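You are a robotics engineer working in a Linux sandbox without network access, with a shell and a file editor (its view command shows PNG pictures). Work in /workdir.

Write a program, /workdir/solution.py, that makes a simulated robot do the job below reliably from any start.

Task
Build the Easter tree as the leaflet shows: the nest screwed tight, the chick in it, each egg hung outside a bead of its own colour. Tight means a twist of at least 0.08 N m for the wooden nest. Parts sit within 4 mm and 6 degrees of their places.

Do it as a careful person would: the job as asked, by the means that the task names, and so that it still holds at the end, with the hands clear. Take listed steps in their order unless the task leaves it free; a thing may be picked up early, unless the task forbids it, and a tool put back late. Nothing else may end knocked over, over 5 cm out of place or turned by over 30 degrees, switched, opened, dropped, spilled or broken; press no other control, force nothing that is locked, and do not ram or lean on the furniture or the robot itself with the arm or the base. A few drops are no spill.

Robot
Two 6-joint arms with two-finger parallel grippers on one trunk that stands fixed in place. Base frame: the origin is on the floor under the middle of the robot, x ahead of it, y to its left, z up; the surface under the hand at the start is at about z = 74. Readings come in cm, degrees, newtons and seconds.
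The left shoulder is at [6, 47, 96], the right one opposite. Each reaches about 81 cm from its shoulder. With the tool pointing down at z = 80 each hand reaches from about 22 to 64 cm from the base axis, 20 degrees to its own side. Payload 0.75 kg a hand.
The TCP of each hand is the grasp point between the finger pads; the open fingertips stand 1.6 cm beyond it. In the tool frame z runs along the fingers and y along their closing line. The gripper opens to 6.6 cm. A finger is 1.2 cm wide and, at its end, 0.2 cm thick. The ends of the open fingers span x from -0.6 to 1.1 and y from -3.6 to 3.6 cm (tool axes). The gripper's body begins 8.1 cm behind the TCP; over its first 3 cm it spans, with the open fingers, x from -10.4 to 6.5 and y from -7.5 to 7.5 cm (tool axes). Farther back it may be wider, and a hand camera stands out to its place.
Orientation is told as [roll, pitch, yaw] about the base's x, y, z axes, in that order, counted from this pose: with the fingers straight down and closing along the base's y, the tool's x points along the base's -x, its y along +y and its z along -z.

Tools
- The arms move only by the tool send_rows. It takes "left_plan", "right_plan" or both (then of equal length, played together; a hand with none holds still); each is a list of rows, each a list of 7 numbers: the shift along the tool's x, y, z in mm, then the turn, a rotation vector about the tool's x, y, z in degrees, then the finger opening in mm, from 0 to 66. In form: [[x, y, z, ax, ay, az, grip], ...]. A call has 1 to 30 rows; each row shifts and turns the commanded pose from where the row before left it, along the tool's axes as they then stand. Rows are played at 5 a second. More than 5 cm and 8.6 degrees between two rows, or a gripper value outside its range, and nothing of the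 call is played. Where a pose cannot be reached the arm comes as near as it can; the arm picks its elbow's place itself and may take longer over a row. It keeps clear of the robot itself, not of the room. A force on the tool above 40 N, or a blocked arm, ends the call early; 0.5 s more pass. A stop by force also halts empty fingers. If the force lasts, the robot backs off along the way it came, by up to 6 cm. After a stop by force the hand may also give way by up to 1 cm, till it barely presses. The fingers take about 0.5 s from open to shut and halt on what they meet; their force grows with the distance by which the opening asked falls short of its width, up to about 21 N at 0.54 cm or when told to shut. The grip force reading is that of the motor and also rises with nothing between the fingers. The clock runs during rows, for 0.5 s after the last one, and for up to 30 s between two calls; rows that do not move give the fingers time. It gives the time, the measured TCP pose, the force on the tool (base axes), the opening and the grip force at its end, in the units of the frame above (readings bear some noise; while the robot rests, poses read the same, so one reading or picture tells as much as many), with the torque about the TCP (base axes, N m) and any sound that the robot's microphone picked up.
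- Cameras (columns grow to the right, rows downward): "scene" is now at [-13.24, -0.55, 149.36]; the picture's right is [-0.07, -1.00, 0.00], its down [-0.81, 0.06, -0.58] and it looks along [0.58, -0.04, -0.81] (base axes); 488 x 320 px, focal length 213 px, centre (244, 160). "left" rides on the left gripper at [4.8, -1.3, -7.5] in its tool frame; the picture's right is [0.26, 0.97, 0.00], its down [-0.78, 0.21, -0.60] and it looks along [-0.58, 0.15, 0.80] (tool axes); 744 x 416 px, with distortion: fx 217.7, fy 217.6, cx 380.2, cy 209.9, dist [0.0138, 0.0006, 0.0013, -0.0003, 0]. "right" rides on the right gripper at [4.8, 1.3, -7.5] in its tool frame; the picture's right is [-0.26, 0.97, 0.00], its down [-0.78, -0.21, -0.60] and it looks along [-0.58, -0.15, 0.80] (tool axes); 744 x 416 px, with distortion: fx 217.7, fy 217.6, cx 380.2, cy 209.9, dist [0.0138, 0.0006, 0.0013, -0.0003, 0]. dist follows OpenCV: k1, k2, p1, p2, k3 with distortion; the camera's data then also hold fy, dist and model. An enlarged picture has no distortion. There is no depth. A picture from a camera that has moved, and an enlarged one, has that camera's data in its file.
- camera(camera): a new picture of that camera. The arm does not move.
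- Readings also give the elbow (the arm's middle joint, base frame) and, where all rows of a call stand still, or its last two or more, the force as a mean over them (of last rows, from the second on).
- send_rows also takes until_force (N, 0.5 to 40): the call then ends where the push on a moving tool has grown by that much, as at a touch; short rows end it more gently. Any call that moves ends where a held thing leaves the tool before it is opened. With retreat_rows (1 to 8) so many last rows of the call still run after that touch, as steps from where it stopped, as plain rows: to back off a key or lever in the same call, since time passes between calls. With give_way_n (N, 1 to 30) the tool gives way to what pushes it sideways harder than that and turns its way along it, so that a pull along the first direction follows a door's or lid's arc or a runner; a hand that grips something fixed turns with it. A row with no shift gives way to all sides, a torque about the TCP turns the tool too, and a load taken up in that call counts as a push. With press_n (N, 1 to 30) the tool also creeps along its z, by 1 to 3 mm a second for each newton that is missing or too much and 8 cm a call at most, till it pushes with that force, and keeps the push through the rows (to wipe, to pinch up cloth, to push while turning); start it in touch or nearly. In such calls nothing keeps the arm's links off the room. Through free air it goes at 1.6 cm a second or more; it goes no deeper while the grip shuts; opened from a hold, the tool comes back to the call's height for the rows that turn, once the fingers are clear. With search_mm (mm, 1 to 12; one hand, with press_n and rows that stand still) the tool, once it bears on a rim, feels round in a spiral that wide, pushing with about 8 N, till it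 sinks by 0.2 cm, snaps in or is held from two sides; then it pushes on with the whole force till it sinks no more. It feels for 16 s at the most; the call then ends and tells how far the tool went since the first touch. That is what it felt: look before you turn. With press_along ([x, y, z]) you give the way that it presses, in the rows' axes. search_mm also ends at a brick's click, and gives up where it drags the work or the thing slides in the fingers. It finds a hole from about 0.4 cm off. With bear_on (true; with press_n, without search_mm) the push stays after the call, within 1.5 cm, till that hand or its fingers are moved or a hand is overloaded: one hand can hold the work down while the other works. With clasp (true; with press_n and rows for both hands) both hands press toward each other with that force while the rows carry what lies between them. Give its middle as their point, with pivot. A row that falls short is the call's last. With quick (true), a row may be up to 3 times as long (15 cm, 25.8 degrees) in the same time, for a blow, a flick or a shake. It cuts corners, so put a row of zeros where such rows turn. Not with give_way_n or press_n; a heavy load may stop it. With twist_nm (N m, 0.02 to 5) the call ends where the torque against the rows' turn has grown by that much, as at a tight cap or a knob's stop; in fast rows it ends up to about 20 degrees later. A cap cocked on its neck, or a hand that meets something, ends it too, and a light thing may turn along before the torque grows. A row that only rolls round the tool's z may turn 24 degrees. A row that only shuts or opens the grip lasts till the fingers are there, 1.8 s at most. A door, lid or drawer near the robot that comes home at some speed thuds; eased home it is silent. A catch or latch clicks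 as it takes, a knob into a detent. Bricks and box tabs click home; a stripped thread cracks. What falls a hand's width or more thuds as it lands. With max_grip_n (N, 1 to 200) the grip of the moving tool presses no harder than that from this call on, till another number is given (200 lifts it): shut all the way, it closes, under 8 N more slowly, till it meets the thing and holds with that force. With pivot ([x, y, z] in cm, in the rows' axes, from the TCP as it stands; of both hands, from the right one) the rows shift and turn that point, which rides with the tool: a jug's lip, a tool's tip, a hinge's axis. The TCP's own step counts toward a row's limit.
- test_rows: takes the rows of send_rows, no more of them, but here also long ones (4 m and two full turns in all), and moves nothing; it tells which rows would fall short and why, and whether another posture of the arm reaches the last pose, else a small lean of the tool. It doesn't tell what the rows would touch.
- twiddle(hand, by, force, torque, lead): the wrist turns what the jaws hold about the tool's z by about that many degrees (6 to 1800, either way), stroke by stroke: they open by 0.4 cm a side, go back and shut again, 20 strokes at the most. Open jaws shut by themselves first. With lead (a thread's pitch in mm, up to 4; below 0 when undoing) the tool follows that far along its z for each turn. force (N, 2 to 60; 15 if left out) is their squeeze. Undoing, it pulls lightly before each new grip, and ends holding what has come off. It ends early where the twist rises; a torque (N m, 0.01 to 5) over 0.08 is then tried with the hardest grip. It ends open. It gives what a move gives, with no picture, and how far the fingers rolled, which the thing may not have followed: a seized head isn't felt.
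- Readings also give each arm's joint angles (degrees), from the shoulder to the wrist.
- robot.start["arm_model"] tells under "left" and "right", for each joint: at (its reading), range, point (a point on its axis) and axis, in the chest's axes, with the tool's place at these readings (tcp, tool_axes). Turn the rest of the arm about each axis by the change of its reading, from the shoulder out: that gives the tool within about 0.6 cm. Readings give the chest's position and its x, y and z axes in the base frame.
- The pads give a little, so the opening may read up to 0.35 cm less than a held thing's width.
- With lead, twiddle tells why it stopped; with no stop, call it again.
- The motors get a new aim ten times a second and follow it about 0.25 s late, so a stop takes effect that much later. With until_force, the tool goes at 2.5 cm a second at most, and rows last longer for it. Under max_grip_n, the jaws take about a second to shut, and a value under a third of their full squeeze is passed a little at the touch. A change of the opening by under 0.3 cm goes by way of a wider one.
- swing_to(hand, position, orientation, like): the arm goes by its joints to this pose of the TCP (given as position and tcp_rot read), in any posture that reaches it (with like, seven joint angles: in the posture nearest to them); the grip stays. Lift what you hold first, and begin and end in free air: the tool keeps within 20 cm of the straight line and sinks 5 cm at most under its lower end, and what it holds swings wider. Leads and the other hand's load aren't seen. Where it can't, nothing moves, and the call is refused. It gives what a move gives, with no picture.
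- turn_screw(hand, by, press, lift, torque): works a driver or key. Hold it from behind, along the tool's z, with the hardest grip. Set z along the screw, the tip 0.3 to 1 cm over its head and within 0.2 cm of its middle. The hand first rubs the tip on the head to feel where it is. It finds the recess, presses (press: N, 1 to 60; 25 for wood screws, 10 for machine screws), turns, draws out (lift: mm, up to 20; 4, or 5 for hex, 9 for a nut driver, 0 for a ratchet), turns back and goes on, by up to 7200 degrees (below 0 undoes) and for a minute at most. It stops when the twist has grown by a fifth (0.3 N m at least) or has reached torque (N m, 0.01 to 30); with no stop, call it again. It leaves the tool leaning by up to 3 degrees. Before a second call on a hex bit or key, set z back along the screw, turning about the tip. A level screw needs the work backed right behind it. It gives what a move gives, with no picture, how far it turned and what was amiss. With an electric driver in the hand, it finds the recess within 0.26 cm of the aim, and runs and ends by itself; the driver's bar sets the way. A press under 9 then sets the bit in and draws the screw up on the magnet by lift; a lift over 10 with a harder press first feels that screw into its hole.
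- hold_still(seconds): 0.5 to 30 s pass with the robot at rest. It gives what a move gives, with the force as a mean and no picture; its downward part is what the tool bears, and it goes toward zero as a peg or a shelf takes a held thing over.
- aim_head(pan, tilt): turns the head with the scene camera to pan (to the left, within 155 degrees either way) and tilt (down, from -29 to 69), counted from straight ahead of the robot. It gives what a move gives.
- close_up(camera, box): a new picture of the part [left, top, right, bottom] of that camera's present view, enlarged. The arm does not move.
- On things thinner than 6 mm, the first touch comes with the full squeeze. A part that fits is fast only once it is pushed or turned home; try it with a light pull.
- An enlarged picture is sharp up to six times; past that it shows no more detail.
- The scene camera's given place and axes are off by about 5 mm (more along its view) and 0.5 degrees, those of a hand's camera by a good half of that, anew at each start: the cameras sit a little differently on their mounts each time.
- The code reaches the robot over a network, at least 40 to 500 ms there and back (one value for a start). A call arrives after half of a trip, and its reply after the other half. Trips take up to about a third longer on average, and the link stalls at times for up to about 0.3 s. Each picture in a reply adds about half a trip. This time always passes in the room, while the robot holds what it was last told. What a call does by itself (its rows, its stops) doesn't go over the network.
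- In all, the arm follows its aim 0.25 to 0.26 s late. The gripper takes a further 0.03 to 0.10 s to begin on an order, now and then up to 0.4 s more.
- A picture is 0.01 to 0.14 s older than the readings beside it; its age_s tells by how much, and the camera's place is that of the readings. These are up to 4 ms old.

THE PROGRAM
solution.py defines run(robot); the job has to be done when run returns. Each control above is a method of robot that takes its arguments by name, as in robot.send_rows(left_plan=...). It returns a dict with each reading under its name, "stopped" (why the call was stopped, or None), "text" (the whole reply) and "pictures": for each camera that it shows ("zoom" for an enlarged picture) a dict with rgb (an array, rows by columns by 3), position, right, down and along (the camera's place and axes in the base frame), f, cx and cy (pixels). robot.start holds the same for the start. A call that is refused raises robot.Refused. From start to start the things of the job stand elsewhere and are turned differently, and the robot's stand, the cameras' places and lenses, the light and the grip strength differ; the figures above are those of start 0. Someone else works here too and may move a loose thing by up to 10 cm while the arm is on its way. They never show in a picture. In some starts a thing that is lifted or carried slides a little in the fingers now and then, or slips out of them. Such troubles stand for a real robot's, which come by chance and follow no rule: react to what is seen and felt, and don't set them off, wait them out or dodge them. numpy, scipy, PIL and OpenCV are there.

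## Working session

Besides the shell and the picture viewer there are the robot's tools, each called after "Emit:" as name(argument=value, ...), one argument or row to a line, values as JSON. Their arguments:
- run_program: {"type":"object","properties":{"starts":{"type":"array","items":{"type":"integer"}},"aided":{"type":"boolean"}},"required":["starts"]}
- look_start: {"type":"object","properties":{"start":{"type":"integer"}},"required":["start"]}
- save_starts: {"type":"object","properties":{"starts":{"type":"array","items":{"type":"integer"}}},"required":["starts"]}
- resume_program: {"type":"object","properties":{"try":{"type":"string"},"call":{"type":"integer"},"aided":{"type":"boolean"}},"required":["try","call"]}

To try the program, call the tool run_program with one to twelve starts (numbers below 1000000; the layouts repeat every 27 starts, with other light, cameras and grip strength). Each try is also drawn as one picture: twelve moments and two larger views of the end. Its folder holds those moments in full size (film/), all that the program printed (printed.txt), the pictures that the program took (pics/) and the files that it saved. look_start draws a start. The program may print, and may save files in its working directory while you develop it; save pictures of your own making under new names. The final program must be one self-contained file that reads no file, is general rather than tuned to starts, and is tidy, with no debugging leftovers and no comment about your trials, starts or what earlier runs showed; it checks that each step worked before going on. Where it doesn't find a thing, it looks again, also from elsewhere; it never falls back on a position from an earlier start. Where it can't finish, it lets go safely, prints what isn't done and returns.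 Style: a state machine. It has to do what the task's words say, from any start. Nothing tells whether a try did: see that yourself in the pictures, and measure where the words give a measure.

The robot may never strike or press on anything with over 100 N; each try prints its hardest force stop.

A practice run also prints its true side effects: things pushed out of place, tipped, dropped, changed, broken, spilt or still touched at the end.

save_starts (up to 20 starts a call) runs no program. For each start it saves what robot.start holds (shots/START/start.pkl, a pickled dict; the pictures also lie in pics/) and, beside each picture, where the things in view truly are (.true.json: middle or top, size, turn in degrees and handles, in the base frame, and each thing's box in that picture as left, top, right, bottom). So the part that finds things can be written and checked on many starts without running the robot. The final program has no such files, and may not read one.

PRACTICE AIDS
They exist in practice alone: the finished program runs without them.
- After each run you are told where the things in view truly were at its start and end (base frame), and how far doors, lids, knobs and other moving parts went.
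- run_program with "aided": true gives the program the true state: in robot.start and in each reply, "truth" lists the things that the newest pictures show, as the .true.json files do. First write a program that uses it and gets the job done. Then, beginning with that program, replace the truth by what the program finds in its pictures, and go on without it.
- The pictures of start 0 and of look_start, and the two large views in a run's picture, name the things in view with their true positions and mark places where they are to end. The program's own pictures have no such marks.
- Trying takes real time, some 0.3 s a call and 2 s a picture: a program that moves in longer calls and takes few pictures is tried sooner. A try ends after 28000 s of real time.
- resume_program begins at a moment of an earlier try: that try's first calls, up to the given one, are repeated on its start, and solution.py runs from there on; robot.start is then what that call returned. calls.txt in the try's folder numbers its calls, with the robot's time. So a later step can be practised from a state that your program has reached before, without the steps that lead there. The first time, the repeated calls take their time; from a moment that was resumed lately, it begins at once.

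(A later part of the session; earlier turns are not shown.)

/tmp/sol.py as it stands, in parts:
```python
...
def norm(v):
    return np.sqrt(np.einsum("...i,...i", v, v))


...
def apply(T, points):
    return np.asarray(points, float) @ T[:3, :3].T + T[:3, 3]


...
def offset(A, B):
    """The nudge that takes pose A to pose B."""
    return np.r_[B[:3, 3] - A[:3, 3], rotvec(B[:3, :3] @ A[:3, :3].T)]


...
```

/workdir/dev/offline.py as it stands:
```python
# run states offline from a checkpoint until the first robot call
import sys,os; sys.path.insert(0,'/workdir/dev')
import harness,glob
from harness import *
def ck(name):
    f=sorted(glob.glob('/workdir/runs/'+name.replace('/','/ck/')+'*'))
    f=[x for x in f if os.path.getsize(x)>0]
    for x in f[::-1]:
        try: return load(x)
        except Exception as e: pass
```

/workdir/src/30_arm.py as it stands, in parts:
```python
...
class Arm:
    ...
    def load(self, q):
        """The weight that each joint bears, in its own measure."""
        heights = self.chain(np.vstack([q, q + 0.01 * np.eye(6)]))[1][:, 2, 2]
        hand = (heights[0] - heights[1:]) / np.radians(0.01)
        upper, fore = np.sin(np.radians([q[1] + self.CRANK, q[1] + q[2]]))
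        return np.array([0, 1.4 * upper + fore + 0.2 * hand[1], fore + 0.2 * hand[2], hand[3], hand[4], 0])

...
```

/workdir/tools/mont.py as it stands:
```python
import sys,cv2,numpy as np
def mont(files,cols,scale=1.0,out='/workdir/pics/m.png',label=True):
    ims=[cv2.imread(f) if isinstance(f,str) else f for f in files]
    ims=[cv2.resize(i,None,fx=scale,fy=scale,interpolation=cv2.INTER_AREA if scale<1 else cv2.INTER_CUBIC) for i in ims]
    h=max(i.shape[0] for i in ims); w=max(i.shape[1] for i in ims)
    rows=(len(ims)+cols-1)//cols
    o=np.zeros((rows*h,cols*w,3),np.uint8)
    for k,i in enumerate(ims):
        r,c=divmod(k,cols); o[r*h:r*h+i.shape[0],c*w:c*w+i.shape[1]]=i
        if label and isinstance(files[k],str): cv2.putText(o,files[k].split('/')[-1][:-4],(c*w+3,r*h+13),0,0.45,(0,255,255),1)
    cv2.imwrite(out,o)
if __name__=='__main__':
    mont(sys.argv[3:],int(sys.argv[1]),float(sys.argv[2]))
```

```bash
cd /workdir && cat src/60_tree.py; cat tools/build; cat dev/t_state.py
```

```text
# ---------------------------------------------------------------- the tree

LEAFLET_STEPS = [LONG_TRUNK, BRANCHES["pink"], SHORT_TRUNK, BRANCHES["blue"], SHORT_TRUNK, BRANCHES["yellow"],
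                 STUDDED_TRUNK, BRANCHES["purple"], BOWL, BIRD] + [egg for egg in EGGS.values() for _ in range(2)]


class Tree:
    """The base and the parts that are on it, in the leaflet's order."""

    def __init__(self):
        self.base = Part(FOOT)
        self.parts = [self.base]

    @property
    def to_do(self):
        kinds = list(LEAFLET_STEPS)
        for part in self.parts[1:]:
            kinds.remove(part.kind)
        return kinds

    @property
    def stack(self):
        return [part for part in self.parts if part.kind.rise]

    @property
    def branches(self):
        return [part for part in self.parts if isinstance(part.kind, Branch)]

    @property
    def spigot(self):
        """The part that has the topmost peg."""
        return next(part for part in self.parts[::-1] if part is self.base or isinstance(part.kind, Trunk))

    def branch_for(self, egg):
        return next(part for part in self.parts if part.kind is BRANCHES[egg.colour])

    def landmarks(self):
        """The branches and the parts that the next one is to touch."""
        return [part for part in self.stack[1:] if part in self.branches + self.parts[-2:]]

    def swayed(self, x, loose=()):
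        """The poses after the base has slid and turned by x[:3], what is on it has leant by x[3:5],
        and each loose part has slid and turned within its play by three numbers more."""
        foot = raised(self.base.pose, FOOT.rise)
        change = nudged(foot, np.r_[x[:2], 0, x[3:5], x[2]]) @ inv(foot)
        poses = {part: slid(part.pose, x) if part is self.base else change @ part.pose for part in self.parts}
        poses.update({part: slid(poses[part], play) for part, play in zip(loose, np.reshape(x[5:], (-1, 3)))})
        return poses

    def place(self, poses):
        for part in self.parts:
            part.pose = self.hanging(part) if isinstance(part.kind, Egg) else poses.get(part, part.pose)

    def straighten(self):
        """The stack stands straight when nothing touches it."""
        centre, poses = np.r_[self.base.pose[:2, 3], MAT_TOP], {}
        for part in self.parts:
            poses[part] = shift(*centre) @ turn(0, 0, heading(part.pose[:3, 0]))
            centre += part.kind.rise * UP
        self.place(poses)

    def mouth(self):
        """How far the topmost square peg stands above the place of the next part."""
        spigot, top = self.spigot, self.stack[-1]
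        return spigot.pose[2, 3] + spigot.shape.solids[1].high[2] - top.pose[2, 3] - top.kind.rise

    def stations(self, liking):
        """The places where the next part may go."""
        kind, top = self.to_do[0], self.stack[-1]
        if isinstance(kind, Egg):
            return self.hooks(kind, liking)
        anchor, yaws, clear = top if kind is BIRD else self.spigot, ROUND, 3.2
        seat = raised(anchor.pose, top.pose[2, 3] + top.kind.rise - anchor.pose[2, 3])
        if isinstance(kind, Trunk):
            yaws = SQUARE
        elif isinstance(kind, Branch):
            wanted = heading(self.branches[-1].pose[:3, 1] if self.branches else self.base.pose[:3, 0])
            yaws = [yaw for yaw in SQUARE if abs(wrap(heading(seat[:3, 0]) + yaw - wanted, 180)) < 45]
            clear = top.kind.top - top.kind.rise + 1.6
        action = "screw" if kind is BOWL else "nestle" if kind is BIRD else "seat"
        poses = [seat @ turn(0, 0, yaw) for yaw in yaws]
        return [Station(pose, [raised(pose, clear)], 0, action, liking, anchor) for pose in poses]

    def hooks(self, kind, liking):
        """Ways to lead an egg's ring over a free tip of its branch, down to just outside the bead."""
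        branch, stations = self.branch_for(kind), []
        for side in (0, 180):
            end = branch.pose @ turn(0, 0, side) @ shift(branch.kind.half, 0, 0)
            if all(norm(part.heart - end[:3, 3]) > 6 for part in self.parts if part.kind is kind):
                for flip, swing in itertools.product((0, 180), (0, -20, 20)):
                    hanging = turn(swing, 0, 0) @ turn(0, -12, 0) @ turn(0, 0, flip) @ shift(0, 0, -RING_HEIGHT)
                    way = [end @ shift(x, 0, z) @ hanging for x, z in ((1.6, 2.2), (-0.3, 1.85), (-2.1, 0.6))]
                    stations.append(Station(way[-1], way[:-1], abs(swing) / 60, "hang", liking, branch))
        return stations

    def hanging(self, egg):
        """The pose in which an egg comes to rest on the hook next to it."""
        branch = self.branch_for(egg.kind)
        out = np.sign(apply(inv(branch.pose), egg.heart)[0]) * (branch.kind.half - 2.3)
        yaw = 0 if branch.pose[:3, 0] @ egg.pose[:3, 0] > 0 else 180
        return branch.pose @ shift(out, 0, ROD_HEIGHT - 0.65 - RING_HEIGHT) @ turn(0, 0, yaw)


#!/usr/bin/env python3
# src/*.py -> clean solution (default /workdir/solution.py)
import glob,re,sys
s='\n\n\n'.join(open(f).read().strip('\n') for f in sorted(glob.glob('/workdir/src/*.py')))+'\n'
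s=''.join(l for l in s.splitlines(True) if not re.search(r"(^\s*|: )log\('",l))
assert "log('" not in s
compile(s,'solution.py','exec')
open(sys.argv[1] if len(sys.argv)>1 else '/workdir/solution.py','w').write(s); print(len(s.splitlines()),'lines; longest',max(map(len,s.splitlines())))
import sys; sys.path.insert(0,'/workdir/dev')
from offline import *
def get(run,pat,k=0): return load(sorted(glob.glob(f'/workdir/runs/{run}/ck/*{pat}*'))[k])[0]
def why(job,p):
    s=Station(p.pose); G=p.kind.grasps; s.reckon(job.arms,G,job.scene.desk); a=np.isfinite(s.costs).sum(1); s.check(job.arms,G,job.scene.obstacles(p))
    print(p.kind.name,p.heart,'axis',p.pose[:3,2],'reach',a,'free',np.isfinite(s.costs).sum(1),'dist',[norm((p.heart-x.shoulder)[:2]).round(1).item() for x in job.arms],'leaflet',apply(inv(job.scene.desk.leaflet.pose),p.heart))
def plan(job,st=None):
    for p in job.scene.loose: p.__dict__.setdefault('last_seen',None)
    t=time.time(); s=st or job.choose
    while s.__name__ not in('approach','search','finish'): s=s(); print(s.__name__,end=' ')
    T=job.station.pose@job.grasp.tool; T0=job.part.pose@job.grasp.tool
    print(job.arm.side,job.part.kind.name,'op%.1f p%d tool h%d t%d -> %s %s t%d tool h%d t%d'%(job.grasp.opening,job.grasp.pitch,heading(T0[:3,2]),180-tilt_of(T0),job.station.action,np.round(job.station.pose[:2,3]),tilt_of(job.station.pose),heading(T[:3,2]),180-tilt_of(T)),job.arm.joints_for(T0).round(),round(time.time()-t,1))
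```

```bash
cd /workdir && awk '$1>=555 && $1<=625' runs/036_start134/log.txt | cut -c1-200; ls runs/036_start134/ov | awk '$1>="0555" && $1<="0620"' | tr '\n' ' '
```

```text
555    fit gauge sup 0.77 n 1383 [0.7 0.9 0.7 0.8 0.7 0.  0.7 0.7 0.7 0.8 0.7 0.8] [ 0.03 -0.    0.04  0.    0.13 -0.01  0.08  0.07  0.08  0.22 -0.67  0.1  -0.02  0.01 -0.05 -0.12  0.12  0.02 -0.   -0
555    inspect 0.74 [-0.01 -0.   -0.01  0.08 -0.51 -0.03]
555 TICK_OFF t=809 cpu=91 
555 CHOOSE t=809 cpu=91 
555 CLEAR_BELOW t=809 cpu=91 
555 CHOOSE_PART t=809 cpu=91 
555 APPROACH t=809 cpu=92 left nest at [58.  2.] t0 w4.2 p-45 tool h-14 t44 -> set_down [39. -1.] t0 tool h-14 t45
558    fit orient sup 0.91 n 147 [1.  0.7 0. ] [-0.01  0.01 -0.05  0.06 -0.02 -0.  ]
559    fit locate nest sup 0.81 [ 0.09  0.03 -0.02 -0.02  0.05  0.  ]
559 TAKE t=820 cpu=92 
561    fit locate nest sup 0.78 [-0.05  0.    0.04 -0.03 -0.03  0.  ]
566    grip 0 4.0
567    grip 0 4.0
568 CARRY t=834 cpu=92 
569    fit weigh_up sup 0.79 n 122  [-0.09  0.03 -0.07 -0.73  0.55  0.73]
571    fit weigh_up sup 0.74 n 122  [ 0.01 -0.   -0.01 -0.02 -0.15  0.02]
571 SET_DOWN t=838 cpu=92 
572    fit orient sup 0.76 n 436 [0.9 0.6 0.8] [ 0.06  0.09 -0.01  0.11  0.11 -0.02]
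574    fit weigh_up sup 0.67 n 122  [-0.    0.    0.    0.02 -0.12 -0.02]
577    grip 5.4 5.4
578 SURVEY t=847 cpu=92 
586 CHOOSE t=852 cpu=94 
586 CLEAR_BELOW t=852 cpu=94 
586 CHOOSE_PART t=852 cpu=94 
586 APPROACH t=852 cpu=95 right nest at [39. -1.] t0 w4.2 p0 tool h0 t0 -> screw [ 43. -18.] t0 tool h-96 t0
589    fit orient sup 0.85 n 220 [1.  0.  0.8] [0.06 0.13 0.01 0.13 0.09 0.17]
590    fit locate nest sup 0.93 [-0.15 -0.28 -0.13 -0.01 -0.03  0.  ]
590 TAKE t=866 cpu=95 
592    fit locate nest sup 0.82 [ 0.04  0.09  0.03  0.04  0.02 -0.  ]
597    grip 0 3.66
598    grip 0 3.66
599 CARRY t=880 cpu=95 
600    fit weigh_up sup 0.32 n 87  [ 0.01 -0.01 -0.19 -0.11 -6.35 -0.  ]
600    fit weigh_up sup 0.44 n 89  [  0.02   0.08  -0.63  -5.13 -15.24  -0.51]
600    fit weigh_up sup 0.37 n 85  [ -0.13   0.07  -0.61  -1.47 -32.     0.36]
600    fit weigh_up sup 0.38 n 85  [-0.22  0.06 -0.37 -1.96  1.18 -0.91]
600    fit weigh_up sup 0.81 n 141  [ -1.35  -0.01  -1.29   0.29 -10.74  -0.35]
601    < send_rows {} None right hand out of reach, approached as far as the arm can: row 7 (row 7: joint 2 at its end (1 is at the shoulder); short by 0.3 cm and 3.0 degrees)
601    short [-0.82 -1.81  0.16  1.58 12.49  2.63] [  47.39   70.79   27.57   21.98  105.83 -124.91] [  2.83 -10.58  16.55  -9.78 -14.91  -0.45] [ -9.5 -10.    2.1]
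601 !! Setback: the right arm fell short
601 RECOVER t=883 cpu=95 
602    fit weigh_up sup 0.74 n 140  [-0.03 -0.01 -0.05  1.67 -0.09 -1.62]
603    < send_rows {} None right hand out of reach, approached as far as the arm can: row 2 (row 2: joint 2 at its end (1 is at the shoulder); short by 0.2 cm and 3.0 degrees)
603    short [-0.69 -1.78  0.6  -0.59 10.96  2.44] [  47.13   70.33   29.91   22.74  105.21 -125.55] [  2.22 -11.07  18.89  -7.96 -16.6   -2.43] [3.  2.4 2.2]
603 !! Setback: the right arm fell short
603 RECOVER t=885 cpu=95 
604    fit weigh_up sup 0.69 n 140  [ 0.03 -0.    0.01  0.12  0.16 -0.11]
605    < send_rows {} None right hand out of reach, approached as far as the arm can: row 4 (row 4: joint 2 at its end (1 is at the shoulder); short by 0.4 cm and 3.0 degrees)
605    short [ 0.01 -0.66  0.78 -0.55  6.14  1.9 ] [  46.02   70.11   32.64   25.36  107.08 -127.32] [  1.11 -11.29  21.62  -5.41 -14.91  -4.35] [1.  1.8 1.3]
605 !! Setback: the right arm fell short
605 RECOVER t=887 cpu=95 
606    fit weigh_up sup 0.31 n 125  [ 0.43 -0.01  0.27  0.03  2.94  0.03]
606    fit weigh_up sup 0.71 n 157  [ -1.21   0.    -1.35  -0.52 -11.17   0.25]
607    < send_rows {} None right hand out of reach, approached as far as the arm can: row 1 (row 1: joint 2 at its end (1 is at the shoulder); short by 0.4 cm and 1.0 degrees)
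607    short [ 2.09  0.61 -0.84  0.24 -5.31  2.04] [  46.12   70.34   32.77   25.31  107.25 -127.52] [ -0.26 -10.48  21.75   3.18  -7.32  -1.94] [-4.4 -3.4  4. ]
607 SET_DOWN t=888 cpu=96 
608    fit orient sup 0.89 n 115 [0.9 0.  1. ] [ 0.02  0.02  0.01 -0.14  0.13  0.05]
608 !! Setback: the right arm does not reach
608 RECOVER t=888 cpu=96 
609    fit weigh_up sup 0.72 n 157  [-0.03  0.01 -0.06  0.2  -0.39 -0.13]
610    < send_rows {} None right hand out of reach, approached as far as the arm can: row 2 (row 2: joint 2 at its end (1 is at the shoulder); short by 0.7 cm and 1.0 degrees)|the right wrist leant on
610    short [ 2.23  0.91 -0.33  0.62 -5.49  1.96] [  46.17   70.12   34.27   24.63  106.32 -127.92] [ -0.31 -10.7   23.28   2.92  -8.11  -2.39] [2.1 2.4 2.3]
610 SET_DOWN t=891 cpu=96 
611    fit orient sup 0.88 n 114 [0.9 0.  0.9] [ 0.01  0.03 -0.01 -0.07  0.17  0.07]
611 !! Setback: the right arm does not reach
611 RECOVER t=891 cpu=96 
612    fit weigh_up sup 0.71 n 157  [-0.07  0.01 -0.24  0.45 -1.46 -0.3 ]
613    < send_rows {} None right hand out of reach, approached as far as the arm can: row 2 (row 2: joint 2 at its end (1 is at the shoulder); short by 0.8 cm and 1.0 degrees)
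613    short [ 2.43  1.28  0.15  0.6  -6.74  1.92] [  46.17   70.3    35.24   23.97  105.48 -128.35] [ -0.67 -10.49  24.26   3.65  -8.26  -2.91] [1.1 2.  2.9]
613 !! Setback: the right arm fell short
613 RECOVER t=893 cpu=96 
613 END built 8
0555_gauge.jpg 0555_gauge.pkl 0558_orient.jpg 0558_orient.pkl 0559_locate.jpg 0559_locate.pkl 0561_locate.jpg 0561_locate.pkl 0569_weigh_up.jpg 0569_weigh_up.pkl 0571_weigh_up.jpg 0571_weigh_up.pkl 0572_orient.jpg 0572_orient.pkl 0574_weigh_up.jpg 0574_weigh_up.pkl 0589_orient.jpg 0589_orient.pkl 0590_locate.jpg 0590_locate.pkl 0592_locate.jpg 0592_locate.pkl 0600_weigh_up.jpg 0600_weigh_up.pkl 0602_weigh_up.jpg 0602_weigh_up.pkl 0604_weigh_up.jpg 0604_weigh_up.pkl 0606_weigh_up.jpg 0606_weigh_up.pkl 0608_orient.jpg 0608_orient.pkl 0609_weigh_up.jpg 0609_weigh_up.pkl 0611_orient.jpg 0611_orient.pkl 0612_weigh_up.jpg 0612_weigh_up.pkl 
```

```bash
cd /workdir && for r in runs/03[1-6]_start*; do awk -v r=$r '/APPROACH/{n=($0~/ nest at/); if(n) inf=$0} /TAKE/{t=n} /grip 0/{ if(t){print r, $0, substr(inf,index(inf,"nest"),60); t=0} }' $r/log.txt; done | head -40
```

```text
runs/036_start109 393    grip 0 3.92 nest at [35. 11.] t0 w4.2 p0 tool h-152 t0 -> set_down [38. 
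runs/036_start109 423    grip 0 3.89 nest at [38.  2.] t0 w4.2 p0 tool h0 t0 -> screw [ 45. -18.]
runs/036_start110 513    grip 0 3.99 nest at [42. 13.] t0 w4.2 p30 tool h-105 t30 -> set_down [38
runs/036_start110 544    grip 0 4.03 nest at [38.  2.] t0 w4.2 p0 tool h0 t0 -> screw [ 42. -15.]
runs/036_start112 503    grip 0 4.01 nest at [36. 10.] t0 w4.2 p30 tool h-105 t30 -> set_down [36
runs/036_start112 535    grip 0 3.78 nest at [36. -3.] t0 w4.2 p0 tool h0 t0 -> screw [ 46. -22.]
runs/036_start114 541    grip 0 3.99 nest at [64. 10.] t1 w4.2 p-45 tool h-16 t44 -> set_down [39
runs/036_start114 570    grip 0 3.84 nest at [39.  0.] t0 w4.2 p0 tool h0 t0 -> screw [ 46. -21.]
runs/036_start115 564    grip 0 4.02 nest at [57.  9.] t0 w4.2 p-30 tool h-30 t29 -> set_down [37
runs/036_start115 593    grip 0 3.97 nest at [37. -5.] t0 w4.2 p0 tool h0 t0 -> screw [ 44. -18.]
runs/036_start118 488    grip 0 4.04 nest at [53. 31.] t0 w4.2 p0 tool h-146 t0 -> set_down [33. 
runs/036_start118 521    grip 0 3.91 nest at [33. -1.] t0 w4.2 p0 tool h0 t0 -> screw [ 43. -17.]
runs/036_start119 542    grip 0 4.03 nest at [55.  2.] t2 w4.2 p-30 tool h-31 t32 -> set_down [34
runs/036_start119 573    grip 0 3.99 nest at [34. -3.] t0 w4.2 p0 tool h0 t0 -> screw [ 42. -15.]
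runs/036_start120 482    grip 0 4.0 nest at [39. 28.] t21 w4.2 p-15 tool h-82 t36 -> set_down [3
runs/036_start120 513    grip 0 3.98 nest at [35. -3.] t0 w4.2 p0 tool h0 t0 -> screw [ 43. -16.]
runs/036_start122 477    grip 0 4.02 nest at [49. 21.] t1 w4.2 p-30 tool h-106 t30 -> set_down [3
runs/036_start122 504    grip 0 3.82 nest at [37. -4.] t0 w4.2 p0 tool h0 t0 -> screw [ 45. -20.]
runs/036_start124 496    grip 0 3.98 nest at [45. 26.] t1 w4.2 p0 tool h-84 t1 -> set_down [34. -
runs/036_start124 527    grip 0 3.72 nest at [34. -1.] t0 w4.2 p0 tool h0 t0 -> screw [ 42. -14.]
runs/036_start124 556    grip 0 3.89 nest at [34. -1.] t0 w4.2 p0 tool h0 t0 -> screw [ 42. -14.]
runs/036_start125 534    grip 0 3.98 nest at [44. 24.] t1 w4.2 p30 tool h-106 t31 -> set_down [36
runs/036_start125 563    grip 0 3.97 nest at [36. -3.] t0 w4.2 p0 tool h0 t0 -> screw [ 45. -18.]
runs/036_start134 566    grip 0 4.0 nest at [58.  2.] t0 w4.2 p-45 tool h-14 t44 -> set_down [39
runs/036_start134 597    grip 0 3.66 nest at [39. -1.] t0 w4.2 p0 tool h0 t0 -> screw [ 43. -18.]awk: fatal: cannot open file `runs/033_start21/log.txt' for reading: No such file or directory
```

```bash
cd /workdir && for r in runs/03[4-6]_start*; do awk -v r=${r##*/} '/APPROACH/{n=($0~/ nest at/ && $0~/screw/); if(n) inf=$0} /TAKE/{t=n} /fit locate/{if(t) loc=$0} /grip 0/{ if(t) g=$4} /weigh_up/{ if(t){print r, g, substr($0,1,100); t=0} }' $r/log.txt; done | cut -c1-200
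```

```text
034_start12  523    fit weigh_up sup 0.87 n 94  [-0.03 -0.02 -0.14  0.03  0.06  0.  ]
034_start15  566    fit weigh_up sup 0.80 n 95  [ 0.09 -0.03 -0.1   0.29  0.22 -0.  ]
034_start25  452    fit weigh_up sup 0.83 n 92  [ 0.07 -0.02 -0.23  0.16 -0.16 -0.  ]
034_start48  536    fit weigh_up sup 0.88 n 96  [ 0.12 -0.02 -0.09  0.73 -0.16 -0.01]
034_start54  501    fit weigh_up sup 0.88 n 92  [-0.06 -0.04 -0.23  4.37 -0.04 -0.01]
034_start55  466    fit weigh_up sup 0.83 n 87  [ 0.07 -0.03 -0.08 -0.18  0.69  0.  ]
034_start57  485    fit weigh_up sup 0.78 n 97  [-0.09 -0.03 -0.15 -1.45  0.6   0.01]
034_start60  600    fit weigh_up sup 0.86 n 93  [ 0.   -0.02 -0.19 -0.72  0.59  0.  ]
034_start8  664    fit weigh_up sup 0.71 n 88  [-0.   -0.03 -0.11  1.6   0.27 -0.01]
035_start100  637    fit weigh_up sup 0.87 n 93  [ 0.02 -0.02 -0.02  0.01  0.08  0.  ]
035_start48  471    fit weigh_up sup 0.84 n 87  [ 0.01 -0.03 -0.34 -2.28 -0.43  0.01]
035_start54  474    fit weigh_up sup 0.80 n 93  [ 0.03 -0.01 -0.04  0.46  0.26 -0.  ]
035_start84  476    fit weigh_up sup 0.83 n 95  [-0.11 -0.02 -0.38  1.23 -0.56  0.  ]
035_start86  630    fit weigh_up sup 0.76 n 97  [-0.04 -0.02 -0.12  1.82  0.8  -0.01]
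035_start89  588    fit weigh_up sup 0.85 n 93  [-0.02 -0.02 -0.1   0.96  0.02  0.01]
035_start90  521    fit weigh_up sup 0.76 n 89  [-0.04 -0.02 -0.21 -1.29 -0.65 -0.  ]
035_start94  465    fit weigh_up sup 0.34 n 83  [ 0.04  0.   -0.32  0.38 -3.14  0.02]
035_start94  494    fit weigh_up sup 0.34 n 85  [-0.02 -0.   -0.14 -1.09 -5.83 -0.04]
035_start94  569    fit weigh_up sup 0.90 n 91  [-0.   -0.02 -0.08  0.02  0.34  0.  ]
035_start96  588    fit weigh_up sup 0.84 n 94  [ 0.01 -0.02 -0.09  0.33 -0.56  0.  ]
036_start109 3.89 426    fit weigh_up sup 0.86 n 87  [ 0.01 -0.03 -0.05  0.56  0.29  0.  ]
036_start110 4.03 547    fit weigh_up sup 0.89 n 94  [-0.02 -0.03 -0.11 -0.16  0.07 -0.  ]
036_start112 3.78 538    fit weigh_up sup 0.79 n 82  [ 0.   -0.04 -0.35  1.81 -0.66  0.01]
036_start114 3.84 573    fit weigh_up sup 0.74 n 86  [-0.05 -0.05 -0.33 -0.2  -0.5  -0.  ]
036_start115 3.97 596    fit weigh_up sup 0.81 n 90  [-0.01 -0.03 -0.15  1.51  0.48 -0.01]
036_start118 3.91 524    fit weigh_up sup 0.89 n 90  [ 0.18 -0.02 -0.22  0.24  0.25  0.  ]
036_start119 3.99 576    fit weigh_up sup 0.83 n 94  [-0.05 -0.05 -0.29  2.43 -0.31 -0.  ]
036_start120 3.98 516    fit weigh_up sup 0.83 n 90  [-0.01 -0.02 -0.16  0.01  0.02 -0.  ]
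036_start122 3.82 507    fit weigh_up sup 0.86 n 86  [ 0.01 -0.02 -0.08 -1.75  0.3   0.01]
036_start124 3.72 530    fit weigh_up sup 0.60 n 85  [-0.31 -0.04 -0.54 -0.16 -3.63 -0.01]
036_start124 3.89 559    fit weigh_up sup 0.87 n 88  [-0.26 -0.03 -0.48  0.12 -0.04 -0.  ]
036_start125 3.97 566    fit weigh_up sup 0.82 n 92  [-0.04 -0.02 -0.16  2.75 -0.24  0.02]
036_start134 3.66 600    fit weigh_up sup 0.32 n 87  [ 0.01 -0.01 -0.19 -0.11 -6.35 -0.  ]
```

```bash
cd /workdir && awk '$1>=520 && $1<=565' runs/036_start124/log.txt | cut -c1-160; python3 tools/mont.py 3 0.6 runs/036_start134/ov/0592_locate.jpg runs/036_start134/ov/0600_weigh_up.jpg runs/036_start124/ov/0530_weigh_up.jpg runs/036_start112/ov/0538_weigh_up.jpg runs/036_start122/ov/0507_weigh_up.jpg runs/036_start110/ov/0547_weigh_up.jpg
```

```text
520    fit orient sup 0.96 n 123 [1. 0. 0.] [ 0.02 -0.02  0.05 -0.01 -0.07 -0.06]
521    fit locate nest sup 0.92 [-0.    0.07 -0.12 -0.03  0.01  0.  ]
521 TAKE t=698 cpu=87 
523    fit locate nest sup 0.85 [ 0.04  0.04  0.04  0.04  0.01 -0.  ]
527    grip 0 3.72
528    grip 0 3.72
529 CARRY t=709 cpu=87 
530    fit weigh_up sup 0.60 n 85  [-0.31 -0.04 -0.54 -0.16 -3.63 -0.01]
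530 SET_DOWN t=709 cpu=87 
531    fit orient sup 0.96 n 99 [1. 0. 0.] [-0.07 -0.03  0.01 -0.09  0.01 -0.01]
533    fit weigh_up sup 0.83 n 83  [ 0.27  0.   -0.32 -0.91  2.51 -0.04]
536    grip 5.4 5.44
537 SURVEY t=718 cpu=88 
547 CHOOSE t=725 cpu=90 
547 CLEAR_BELOW t=725 cpu=90 
547 CHOOSE_PART t=725 cpu=90 
547 APPROACH t=725 cpu=90 right nest at [34. -1.] t0 w4.2 p0 tool h0 t0 -> screw [ 42. -14.] t0 tool h-80 t0
549    fit orient sup 0.96 n 129 [1. 0. 0.] [ 0.03 -0.01  0.03  0.01 -0.06 -0.04]
550    fit locate nest sup 0.92 [ 0.21 -0.22 -0.12 -0.06 -0.03  0.  ]
550 TAKE t=736 cpu=91 
552    fit locate nest sup 0.42 [-0.1  -0.02 -0.21  0.04  0.01  0.01]
556    grip 0 3.89
557    grip 0 3.89
558 CARRY t=748 cpu=91 
559    fit weigh_up sup 0.87 n 88  [-0.26 -0.03 -0.48  0.12 -0.04 -0.  ]
561    fit weigh_up sup 0.82 n 88  [ 0.   -0.   -0.01  0.16  0.25 -0.  ]
561 SCREW t=755 cpu=91 
565    fit gauge sup 0.74 n 1246 [0.8 0.9 0.  0.8 0.8 0.9 0.6 0.7 0.  0.  0.8 0.8 0.8 0.7] [ 0.03  0.02  0.12  0.06 -0.09  0.05 -0.01  0.   -0.    0.01 -0.4   0
```

View /workdir/pics/m.png

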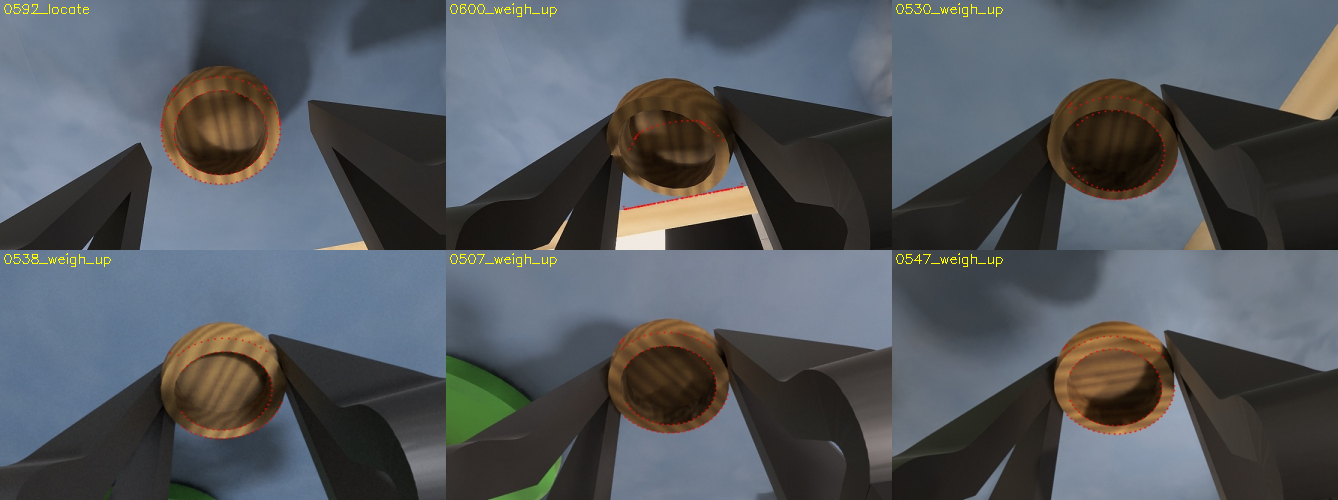

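```bash
cd /workdir && grep -n -A8 "^def nudged\|^def offset\|^def motion" src/00_head.py; awk '$1>=455 && $1<=572' runs/035_start94/log.txt | grep -v "orient\|gauge" | cut -c1-160
```

```text
55:def motion(x):
56-    """Pose of three shifts and a rotation vector."""
57-    T = turn(*x[3:6])
58-    T[:3, 3] = x[:3]
59-    return T
60-
61-
62-def apply(T, points):
63-    return np.asarray(points, float) @ T[:3, :3].T + T[:3, 3]
--
70:def nudged(T, x):
71-    """T shifted along and turned about the outer axes, round its own origin."""
72-    out = turn(*x[3:6]) @ T
73-    out[:3, 3] = T[:3, 3] + x[:3]
74-    return out
75-
76-
77:def offset(A, B):
78-    """The nudge that takes pose A to pose B."""
79-    return np.r_[B[:3, 3] - A[:3, 3], rotvec(B[:3, :3] @ A[:3, :3].T)]
80-
81-
82-def slid(T, x):
83-    """T shifted along the outer x and y axes and turned about the upright one."""
84-    return nudged(T, np.r_[x[:2], 0, 0, 0, x[2]])
85-
456 CHOOSE t=693 cpu=90 
456 CLEAR_BELOW t=693 cpu=90 
456 CHOOSE_PART t=693 cpu=91 
456 APPROACH t=693 cpu=91 right nest at [42. -5.] t0 w4.2 p0 tool h0 t0 -> screw [ 46. -23.] t0 tool h-27 t0
459    fit locate nest sup 0.92 [ 0.03  0.11 -0.11  0.   -0.    0.  ]
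459 TAKE t=707 cpu=92 
461    fit locate nest sup 0.88 [ 0.04  0.05  0.03  0.07  0.01 -0.  ]
464 CARRY t=716 cpu=92 
465    fit weigh_up sup 0.34 n 83  [ 0.04  0.   -0.32  0.38 -3.14  0.02]
465    fit weigh_up sup 0.45 n 82  [ 0.11  0.1  -0.54 -4.32 -4.56 -0.16]
465    fit weigh_up sup 0.90 n 91  [  0.02  -0.02  -0.51 -14.97 -24.49   4.23]
467    fit weigh_up sup 0.84 n 94  [ 0.01  0.   -0.01 -0.31  0.02 -0.  ]
467 SET_DOWN t=719 cpu=92 
470    fit weigh_up sup 0.86 n 93  [ 0.   -0.   -0.    0.07  0.15 -0.01]
474 SURVEY t=730 cpu=92 
484 CHOOSE t=736 cpu=94 
484 CLEAR_BELOW t=736 cpu=94 
484 CHOOSE_PART t=736 cpu=95 
484 APPROACH t=736 cpu=95 right nest at [42. -5.] t0 w4.2 p0 tool h98 t0 -> screw [ 46. -23.] t0 tool h-29 t0
487    fit locate nest sup 0.36 [-0.    0.11 -0.11  0.02  0.    0.  ]
487    fit locate nest sup 0.92 [-0.    0.26  0.06  0.04 -0.01 -0.  ]
487 TAKE t=749 cpu=95 
489    fit locate nest sup 0.90 [ 0.02  0.04  0.04  0.04 -0.   -0.  ]
493 CARRY t=759 cpu=95 
494    fit weigh_up sup 0.34 n 85  [-0.02 -0.   -0.14 -1.09 -5.83 -0.04]
494    fit weigh_up sup 0.48 n 83  [  0.01   0.05  -0.7   -2.65 -14.45  -0.25]
494    fit weigh_up sup 0.91 n 85  [ -0.06  -0.03  -0.78 -12.15 -24.89   3.42]
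496    fit weigh_up sup 0.83 n 89  [ 0.    0.01 -0.   -0.42 -0.06  0.  ]
496 SET_DOWN t=762 cpu=96 
499    fit weigh_up sup 0.85 n 89  [ 0.03  0.   -0.03  0.05  0.5  -0.03]
503 SURVEY t=772 cpu=96 
513 CHOOSE t=778 cpu=98 
513 CLEAR_BELOW t=778 cpu=98 
513 CHOOSE_PART t=778 cpu=98 
513 APPROACH t=778 cpu=99 right nest at [42. -5.] t0 w4.2 p0 tool h92 t0 -> screw [ 46. -23.] t0 tool h-27 t0
516    fit locate nest sup 0.01 [-0.09  0.1   0.    0.   -0.    0.  ]
516    fit locate nest sup 0.01 [-0.   -0.01  0.    0.    0.   -0.  ]
516 !! Setback: the nest is not where it was seen
516 RECOVER t=792 cpu=99 
516 SURVEY t=792 cpu=99 
526    find nest [47.  3.] t0 m23
526 CHOOSE t=799 cpu=102 
526 CLEAR_BELOW t=799 cpu=102 
526 CHOOSE_PART t=799 cpu=102 
526 APPROACH t=799 cpu=103 left nest at [47.  3.] t0 w4.2 p30 tool h-15 t29 -> set_down [40. -5.] t0 tool h-14 t30
530    fit locate nest sup 0.92 [-0.1   0.08 -0.17 -0.01  0.03  0.01]
530 TAKE t=816 cpu=103 
532    fit locate nest sup 0.89 [ 0.01 -0.05  0.06 -0.03 -0.01 -0.  ]
535 CARRY t=825 cpu=103 
536    fit weigh_up sup 0.92 n 96  [ 0.03  0.02 -0.03 -0.56  0.49 -0.33]
538    fit weigh_up sup 0.92 n 93  [-0.    0.    0.   -0.29  0.01 -0.17]
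538 SET_DOWN t=827 cpu=103 
541    fit weigh_up sup 0.93 n 93  [ 0.    0.   -0.   -0.14  0.03 -0.08]
545 SURVEY t=838 cpu=103 
556 CHOOSE t=846 cpu=106 
556 CLEAR_BELOW t=846 cpu=106 
556 CHOOSE_PART t=846 cpu=106 
556 APPROACH t=846 cpu=106 right nest at [40. -5.] t0 w4.2 p0 tool h0 t0 -> screw [ 46. -23.] t0 tool h-26 t0
560    fit locate nest sup 0.94 [ 0.05 -0.3  -0.12  0.   -0.03  0.  ]
560 TAKE t=862 cpu=107 
562    fit locate nest sup 0.91 [ 0.    0.05  0.06  0.06 -0.01 -0.  ]
568 CARRY t=874 cpu=107 
569    fit weigh_up sup 0.90 n 91  [-0.   -0.02 -0.08  0.02  0.34  0.  ]
572    fit weigh_up sup 0.87 n 90  [-0.01 -0.01 -0.    0.08 -0.03 -0.  ]
572 SCREW t=883 cpu=107 
```

```bash
cd /workdir && cat > /tmp/n.py <<'E'
import sys; sys.path.insert(0,'/workdir/dev')
from t_state import *
rows=[]
for r in sorted(glob.glob('/workdir/runs/03[1456]_start*')):
    cks=sorted(glob.glob(r+'/ck/*'))
    for i,c in enumerate(cks):
        if c.endswith('carry'):
            n=int(c.split('/')[-1][:4])
            if not 330<n<720: continue
            try: j=load(c)[0]
            except Exception as e: print(r,e); break
            if j.part.kind is BOWL:
                j2=load(cks[i+1])[0]
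                if j2.held is None: continue
                a=apply(j.held,1.8*UP); b=apply(j2.held,1.8*UP)
                rows.append((j.arm.width,r[-12:],j.arm.side,j.grasp.pitch,a.round(2),b.round(2),round(norm(offset(j.held,j2.held)[3:]))))
for x in sorted(rows,key=lambda x:x[0]): print(*x)
E
python3 /tmp/n.py
```

```text
3.66 036_start134 right 0 [ 0.12 -0.    0.53] [-1.27 -0.01 -0.74] 44
3.71 /035_start94 right 0 [-0.01 -0.    0.38] [ 0.02 -0.03 -0.15] 16
3.71 /035_start94 right 0 [0.2 0.  0.6] [ 0.14 -0.03 -0.18] 13
3.72 036_start124 right 0 [0.   0.   0.67] [-0.31 -0.04  0.13] 4
3.76 /034_start19 left 0 [ 0.29 -0.    0.22] [0.39 0.02 0.02] 2
3.78 /031_start24 left 0 [ 0.02 -0.    0.47] [ 0.02  0.02 -0.01] 0
3.78 036_start112 right 0 [ 0.08 -0.    0.54] [ 0.13 -0.03  0.13] 2
3.8 /034_start19 left 0 [ 0.29 -0.    0.13] [0.3  0.02 0.04] 1
3.8 /034_start19 left 0 [ 0.27 -0.    0.17] [0.3  0.02 0.07] 0
3.8 /034_start19 left 0 [ 0.3  -0.    0.19] [0.26 0.02 0.1 ] 0
3.82 036_start122 right 0 [-0.04 -0.    0.32] [-0.02 -0.02  0.22] 2
3.84 036_start114 right 0 [-0.09  0.    0.55] [-0.11 -0.04  0.17] 1
3.85 /031_start23 right 0 [-0.06 -0.    0.58] [-0.06 -0.03  0.29] 1
3.85 s/034_start8 left -45 [-0.23 -0.01  0.33] [-0.25  0.02  0.15] 4
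3.86 s/034_start8 left 25 [ 0.65 -0.01  0.16] [0.58 0.01 0.17] 0
3.89 /031_start20 left 0 [ 0.04 -0.    0.32] [0.05 0.02 0.27] 0
3.89 /034_start55 right 0 [-0.07  0.    0.31] [-0.   -0.04  0.23] 1
3.89 /035_start48 right 0 [-0.02  0.    0.6 ] [ 0.02 -0.02  0.22] 2
3.89 /035_start90 left -15 [0.42 0.   0.67] [0.32 0.03 0.24] 8
3.89 036_start109 right 0 [-0.04  0.    0.34] [-0.03 -0.03  0.29] 1
3.89 036_start124 right 0 [ 0.11 -0.    0.72] [-0.15 -0.03  0.23] 0
3.91 /034_start19 left -45 [-0.08  0.01  0.35] [-0.12  0.02  0.22] 2
3.91 s/034_start8 right 0 [ 0.09 -0.    0.47] [ 0.05 -0.04  0.39] 2
3.91 036_start118 right 0 [-0.21 -0.    0.51] [-0.03 -0.02  0.28] 1
3.92 /031_start23 right 0 [-0.02 -0.    0.5 ] [-0.02 -0.02 -0.2 ] 10
3.92 /031_start24 right 0 [-0.    0.    0.58] [ 0.04 -0.02  0.3 ] 0
3.92 /035_start90 right 0 [0.02 0.   0.56] [-0.02 -0.02  0.32] 1
3.92 036_start109 left 0 [0.02 0.   0.55] [0.03 0.04 0.4 ] 6
3.93 /031_start22 right 0 [-0.18  0.    0.36] [-0.16 -0.04  0.35] 0
3.94 s/031_start4 right 0 [-0.1   0.    0.64] [-0.06 -0.04  0.46] 4
3.95 s/031_start2 right 0 [-0.04 -0.    0.43] [ 0.02 -0.03  0.38] 0
3.96 /031_start11 right 0 [ 0.01 -0.    0.44] [ 0.06 -0.02  0.4 ] 0
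3.96 /031_start20 right 0 [-0.06  0.    0.45] [-0.06 -0.02  0.41] 0
3.96 /031_start23 left -45 [0.35 0.   0.84] [0.3  0.03 0.8 ] 1
3.96 /031_start23 right 0 [-0.12 -0.    0.57] [-0.13 -0.04  0.31] 9
3.96 035_start100 right 0 [ 0.05 -0.    0.66] [ 0.05 -0.02  0.66] 0
3.96 /035_start94 right 0 [-0.09  0.    0.53] [-0.1  -0.03  0.44] 0
3.97 s/034_start8 left 0 [-0.07  0.    0.5 ] [-0.04  0.02  0.35] 1
3.97 036_start115 right 0 [ 0.05 -0.    0.6 ] [ 0.03 -0.03  0.46] 2
3.97 036_start125 right 0 [-0.01 -0.    0.62] [-0.03 -0.02  0.44] 3
3.98 /034_start54 right 0 [0.05 0.   0.56] [ 0.16 -0.03  0.33] 6
3.98 /035_start48 left -45 [0.08 0.   0.81] [0.09 0.01 0.71] 2
3.98 /035_start84 right 0 [ 0.07 -0.    0.87] [-0.02 -0.02  0.47] 2
3.98 /035_start89 left -45 [0.29 0.   0.67] [0.28 0.02 0.58] 1
3.98 036_start120 right 0 [-0.   -0.    0.66] [-0.01 -0.02  0.49] 0
3.98 036_start124 left 0 [ 0.09 -0.    0.5 ] [0.   0.03 0.43] 0
3.98 036_start125 left 30 [ 0.35 -0.    0.68] [0.4  0.02 0.64] 3
3.99 /031_start11 left -30 [ 0.24 -0.    0.75] [0.23 0.01 0.7 ] 1
3.99 /034_start15 left 30 [ 0.26 -0.    0.65] [0.23 0.02 0.64] 1
3.99 /034_start60 left -45 [0.29 0.   0.79] [0.26 0.02 0.77] 1
3.99 /035_start54 right 0 [-0.06 -0.    0.42] [-0.01 -0.02  0.36] 0
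3.99 /035_start84 left -45 [ 0.29 -0.    0.87] [0.21 0.02 0.74] 0
3.99 036_start110 left 30 [ 0.37 -0.    0.79] [0.27 0.01 0.68] 1
3.99 036_start114 left -45 [0.37 0.   0.81] [0.34 0.02 0.75] 2
3.99 036_start119 right 0 [ 0.14 -0.    0.71] [ 0.09 -0.05  0.42] 3
4.0 s/031_start2 left 30 [ 0.24 -0.    0.74] [0.29 0.02 0.68] 1
4.0 /031_start21 left -45 [0.26 0.   0.83] [0.14 0.   0.66] 3
4.0 /034_start12 right 0 [-0.1  -0.    0.66] [-0.28 -0.03  0.66] 4
4.0 /034_start25 left -45 [ 0.25 -0.    0.74] [0.24 0.02 0.66] 1
4.0 /034_start48 left -45 [0.33 0.   0.76] [0.29 0.01 0.69] 0
4.0 /034_start54 left 0 [0.03 0.   0.55] [0.04 0.05 0.41] 3
4.0 035_start100 left -15 [ 0.22 -0.    0.87] [0.33 0.01 0.66] 1
4.0 /035_start89 left -30 [ 0.14 -0.    0.77] [0.11 0.01 0.72] 1
4.0 /035_start89 right 0 [ 0.03 -0.    0.63] [ 0.   -0.03  0.54] 1
4.0 /035_start94 right -30 [0.39 0.   0.73] [ 0.37 -0.04  0.69] 1
4.0 /035_start96 left -45 [ 0.3  -0.    0.86] [0.32 0.03 0.73] 0
4.0 036_start120 left -15 [ 0.25 -0.    0.77] [0.21 0.04 0.6 ] 2
4.0 036_start134 left -45 [0.28 0.   0.9 ] [0.19 0.02 0.82] 1
4.01 /031_start18 left -30 [ 0.19 -0.    0.65] [0.19 0.02 0.58] 1
4.01 /031_start18 right 0 [-0.05 -0.    0.7 ] [-0.04 -0.01  0.48] 1
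4.01 /034_start57 left -45 [ 0.15 -0.    0.83] [0.14 0.03 0.75] 1
4.01 036_start112 left 30 [0.29 0.   0.77] [0.21 0.02 0.73] 0
4.02 s/031_start4 right -30 [ 0.34 -0.    0.73] [ 0.29 -0.03  0.71] 0
4.02 /034_start25 right 0 [-0.03 -0.    0.69] [ 0.06 -0.03  0.44] 1
4.02 /034_start60 right 0 [ 0.11 -0.    0.79] [ 0.12 -0.02  0.58] 1
4.02 s/034_start8 right 30 [0.3  0.   0.79] [ 0.31 -0.01  0.73] 1
4.02 /035_start54 left 30 [ 0.35 -0.    0.89] [0.32 0.02 0.75] 2
4.02 036_start115 left -30 [ 0.09 -0.    0.78] [0.07 0.02 0.69] 0
4.02 036_start122 left -30 [ 0.18 -0.    0.88] [0.19 0.03 0.75] 1
4.03 /031_start20 right 15 [0.15 0.   0.7 ] [ 0.32 -0.01  0.67] 1
4.03 /031_start21 right 0 [ 0.09 -0.    0.59] [ 0.1  -0.02  0.46] 0
4.03 /031_start22 right -45 [ 0.21 -0.    0.98] [ 0.21 -0.03  0.88] 0
4.03 /031_start23 left 30 [0.33 0.   0.76] [0.35 0.   0.58] 2
4.03 /034_start12 left -15 [0.36 0.   0.73] [0.35 0.01 0.55] 2
4.03 /034_start15 right 0 [-0.04  0.    0.74] [ 0.05 -0.02  0.62] 0
4.03 /034_start48 right 0 [ 0.25 -0.    0.71] [ 0.36 -0.02  0.62] 1
4.03 /034_start55 left -45 [ 0.33 -0.    0.78] [0.32 0.03 0.68] 0
4.03 /035_start86 left -45 [0.16 0.   0.8 ] [0.15 0.02 0.7 ] 1
4.03 /035_start86 right 0 [ 0.02 -0.    0.82] [-0.03 -0.01  0.72] 2
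4.03 /035_start94 left 30 [0.15 0.   0.77] [0.17 0.02 0.75] 1
4.03 /035_start96 right 0 [-0.06 -0.    0.73] [-0.03 -0.02  0.61] 1
4.03 036_start110 right 0 [-0.11  0.    0.63] [-0.15 -0.04  0.54] 1
4.03 036_start119 left -30 [0.27 0.   0.73] [0.31 0.02 0.66] 1
4.04 036_start118 left 0 [-0.01 -0.    0.68] [0.05 0.02 0.59] 0
4.05 /034_start57 right 0 [0.   0.   0.84] [-0.1  -0.03  0.7 ] 2
```

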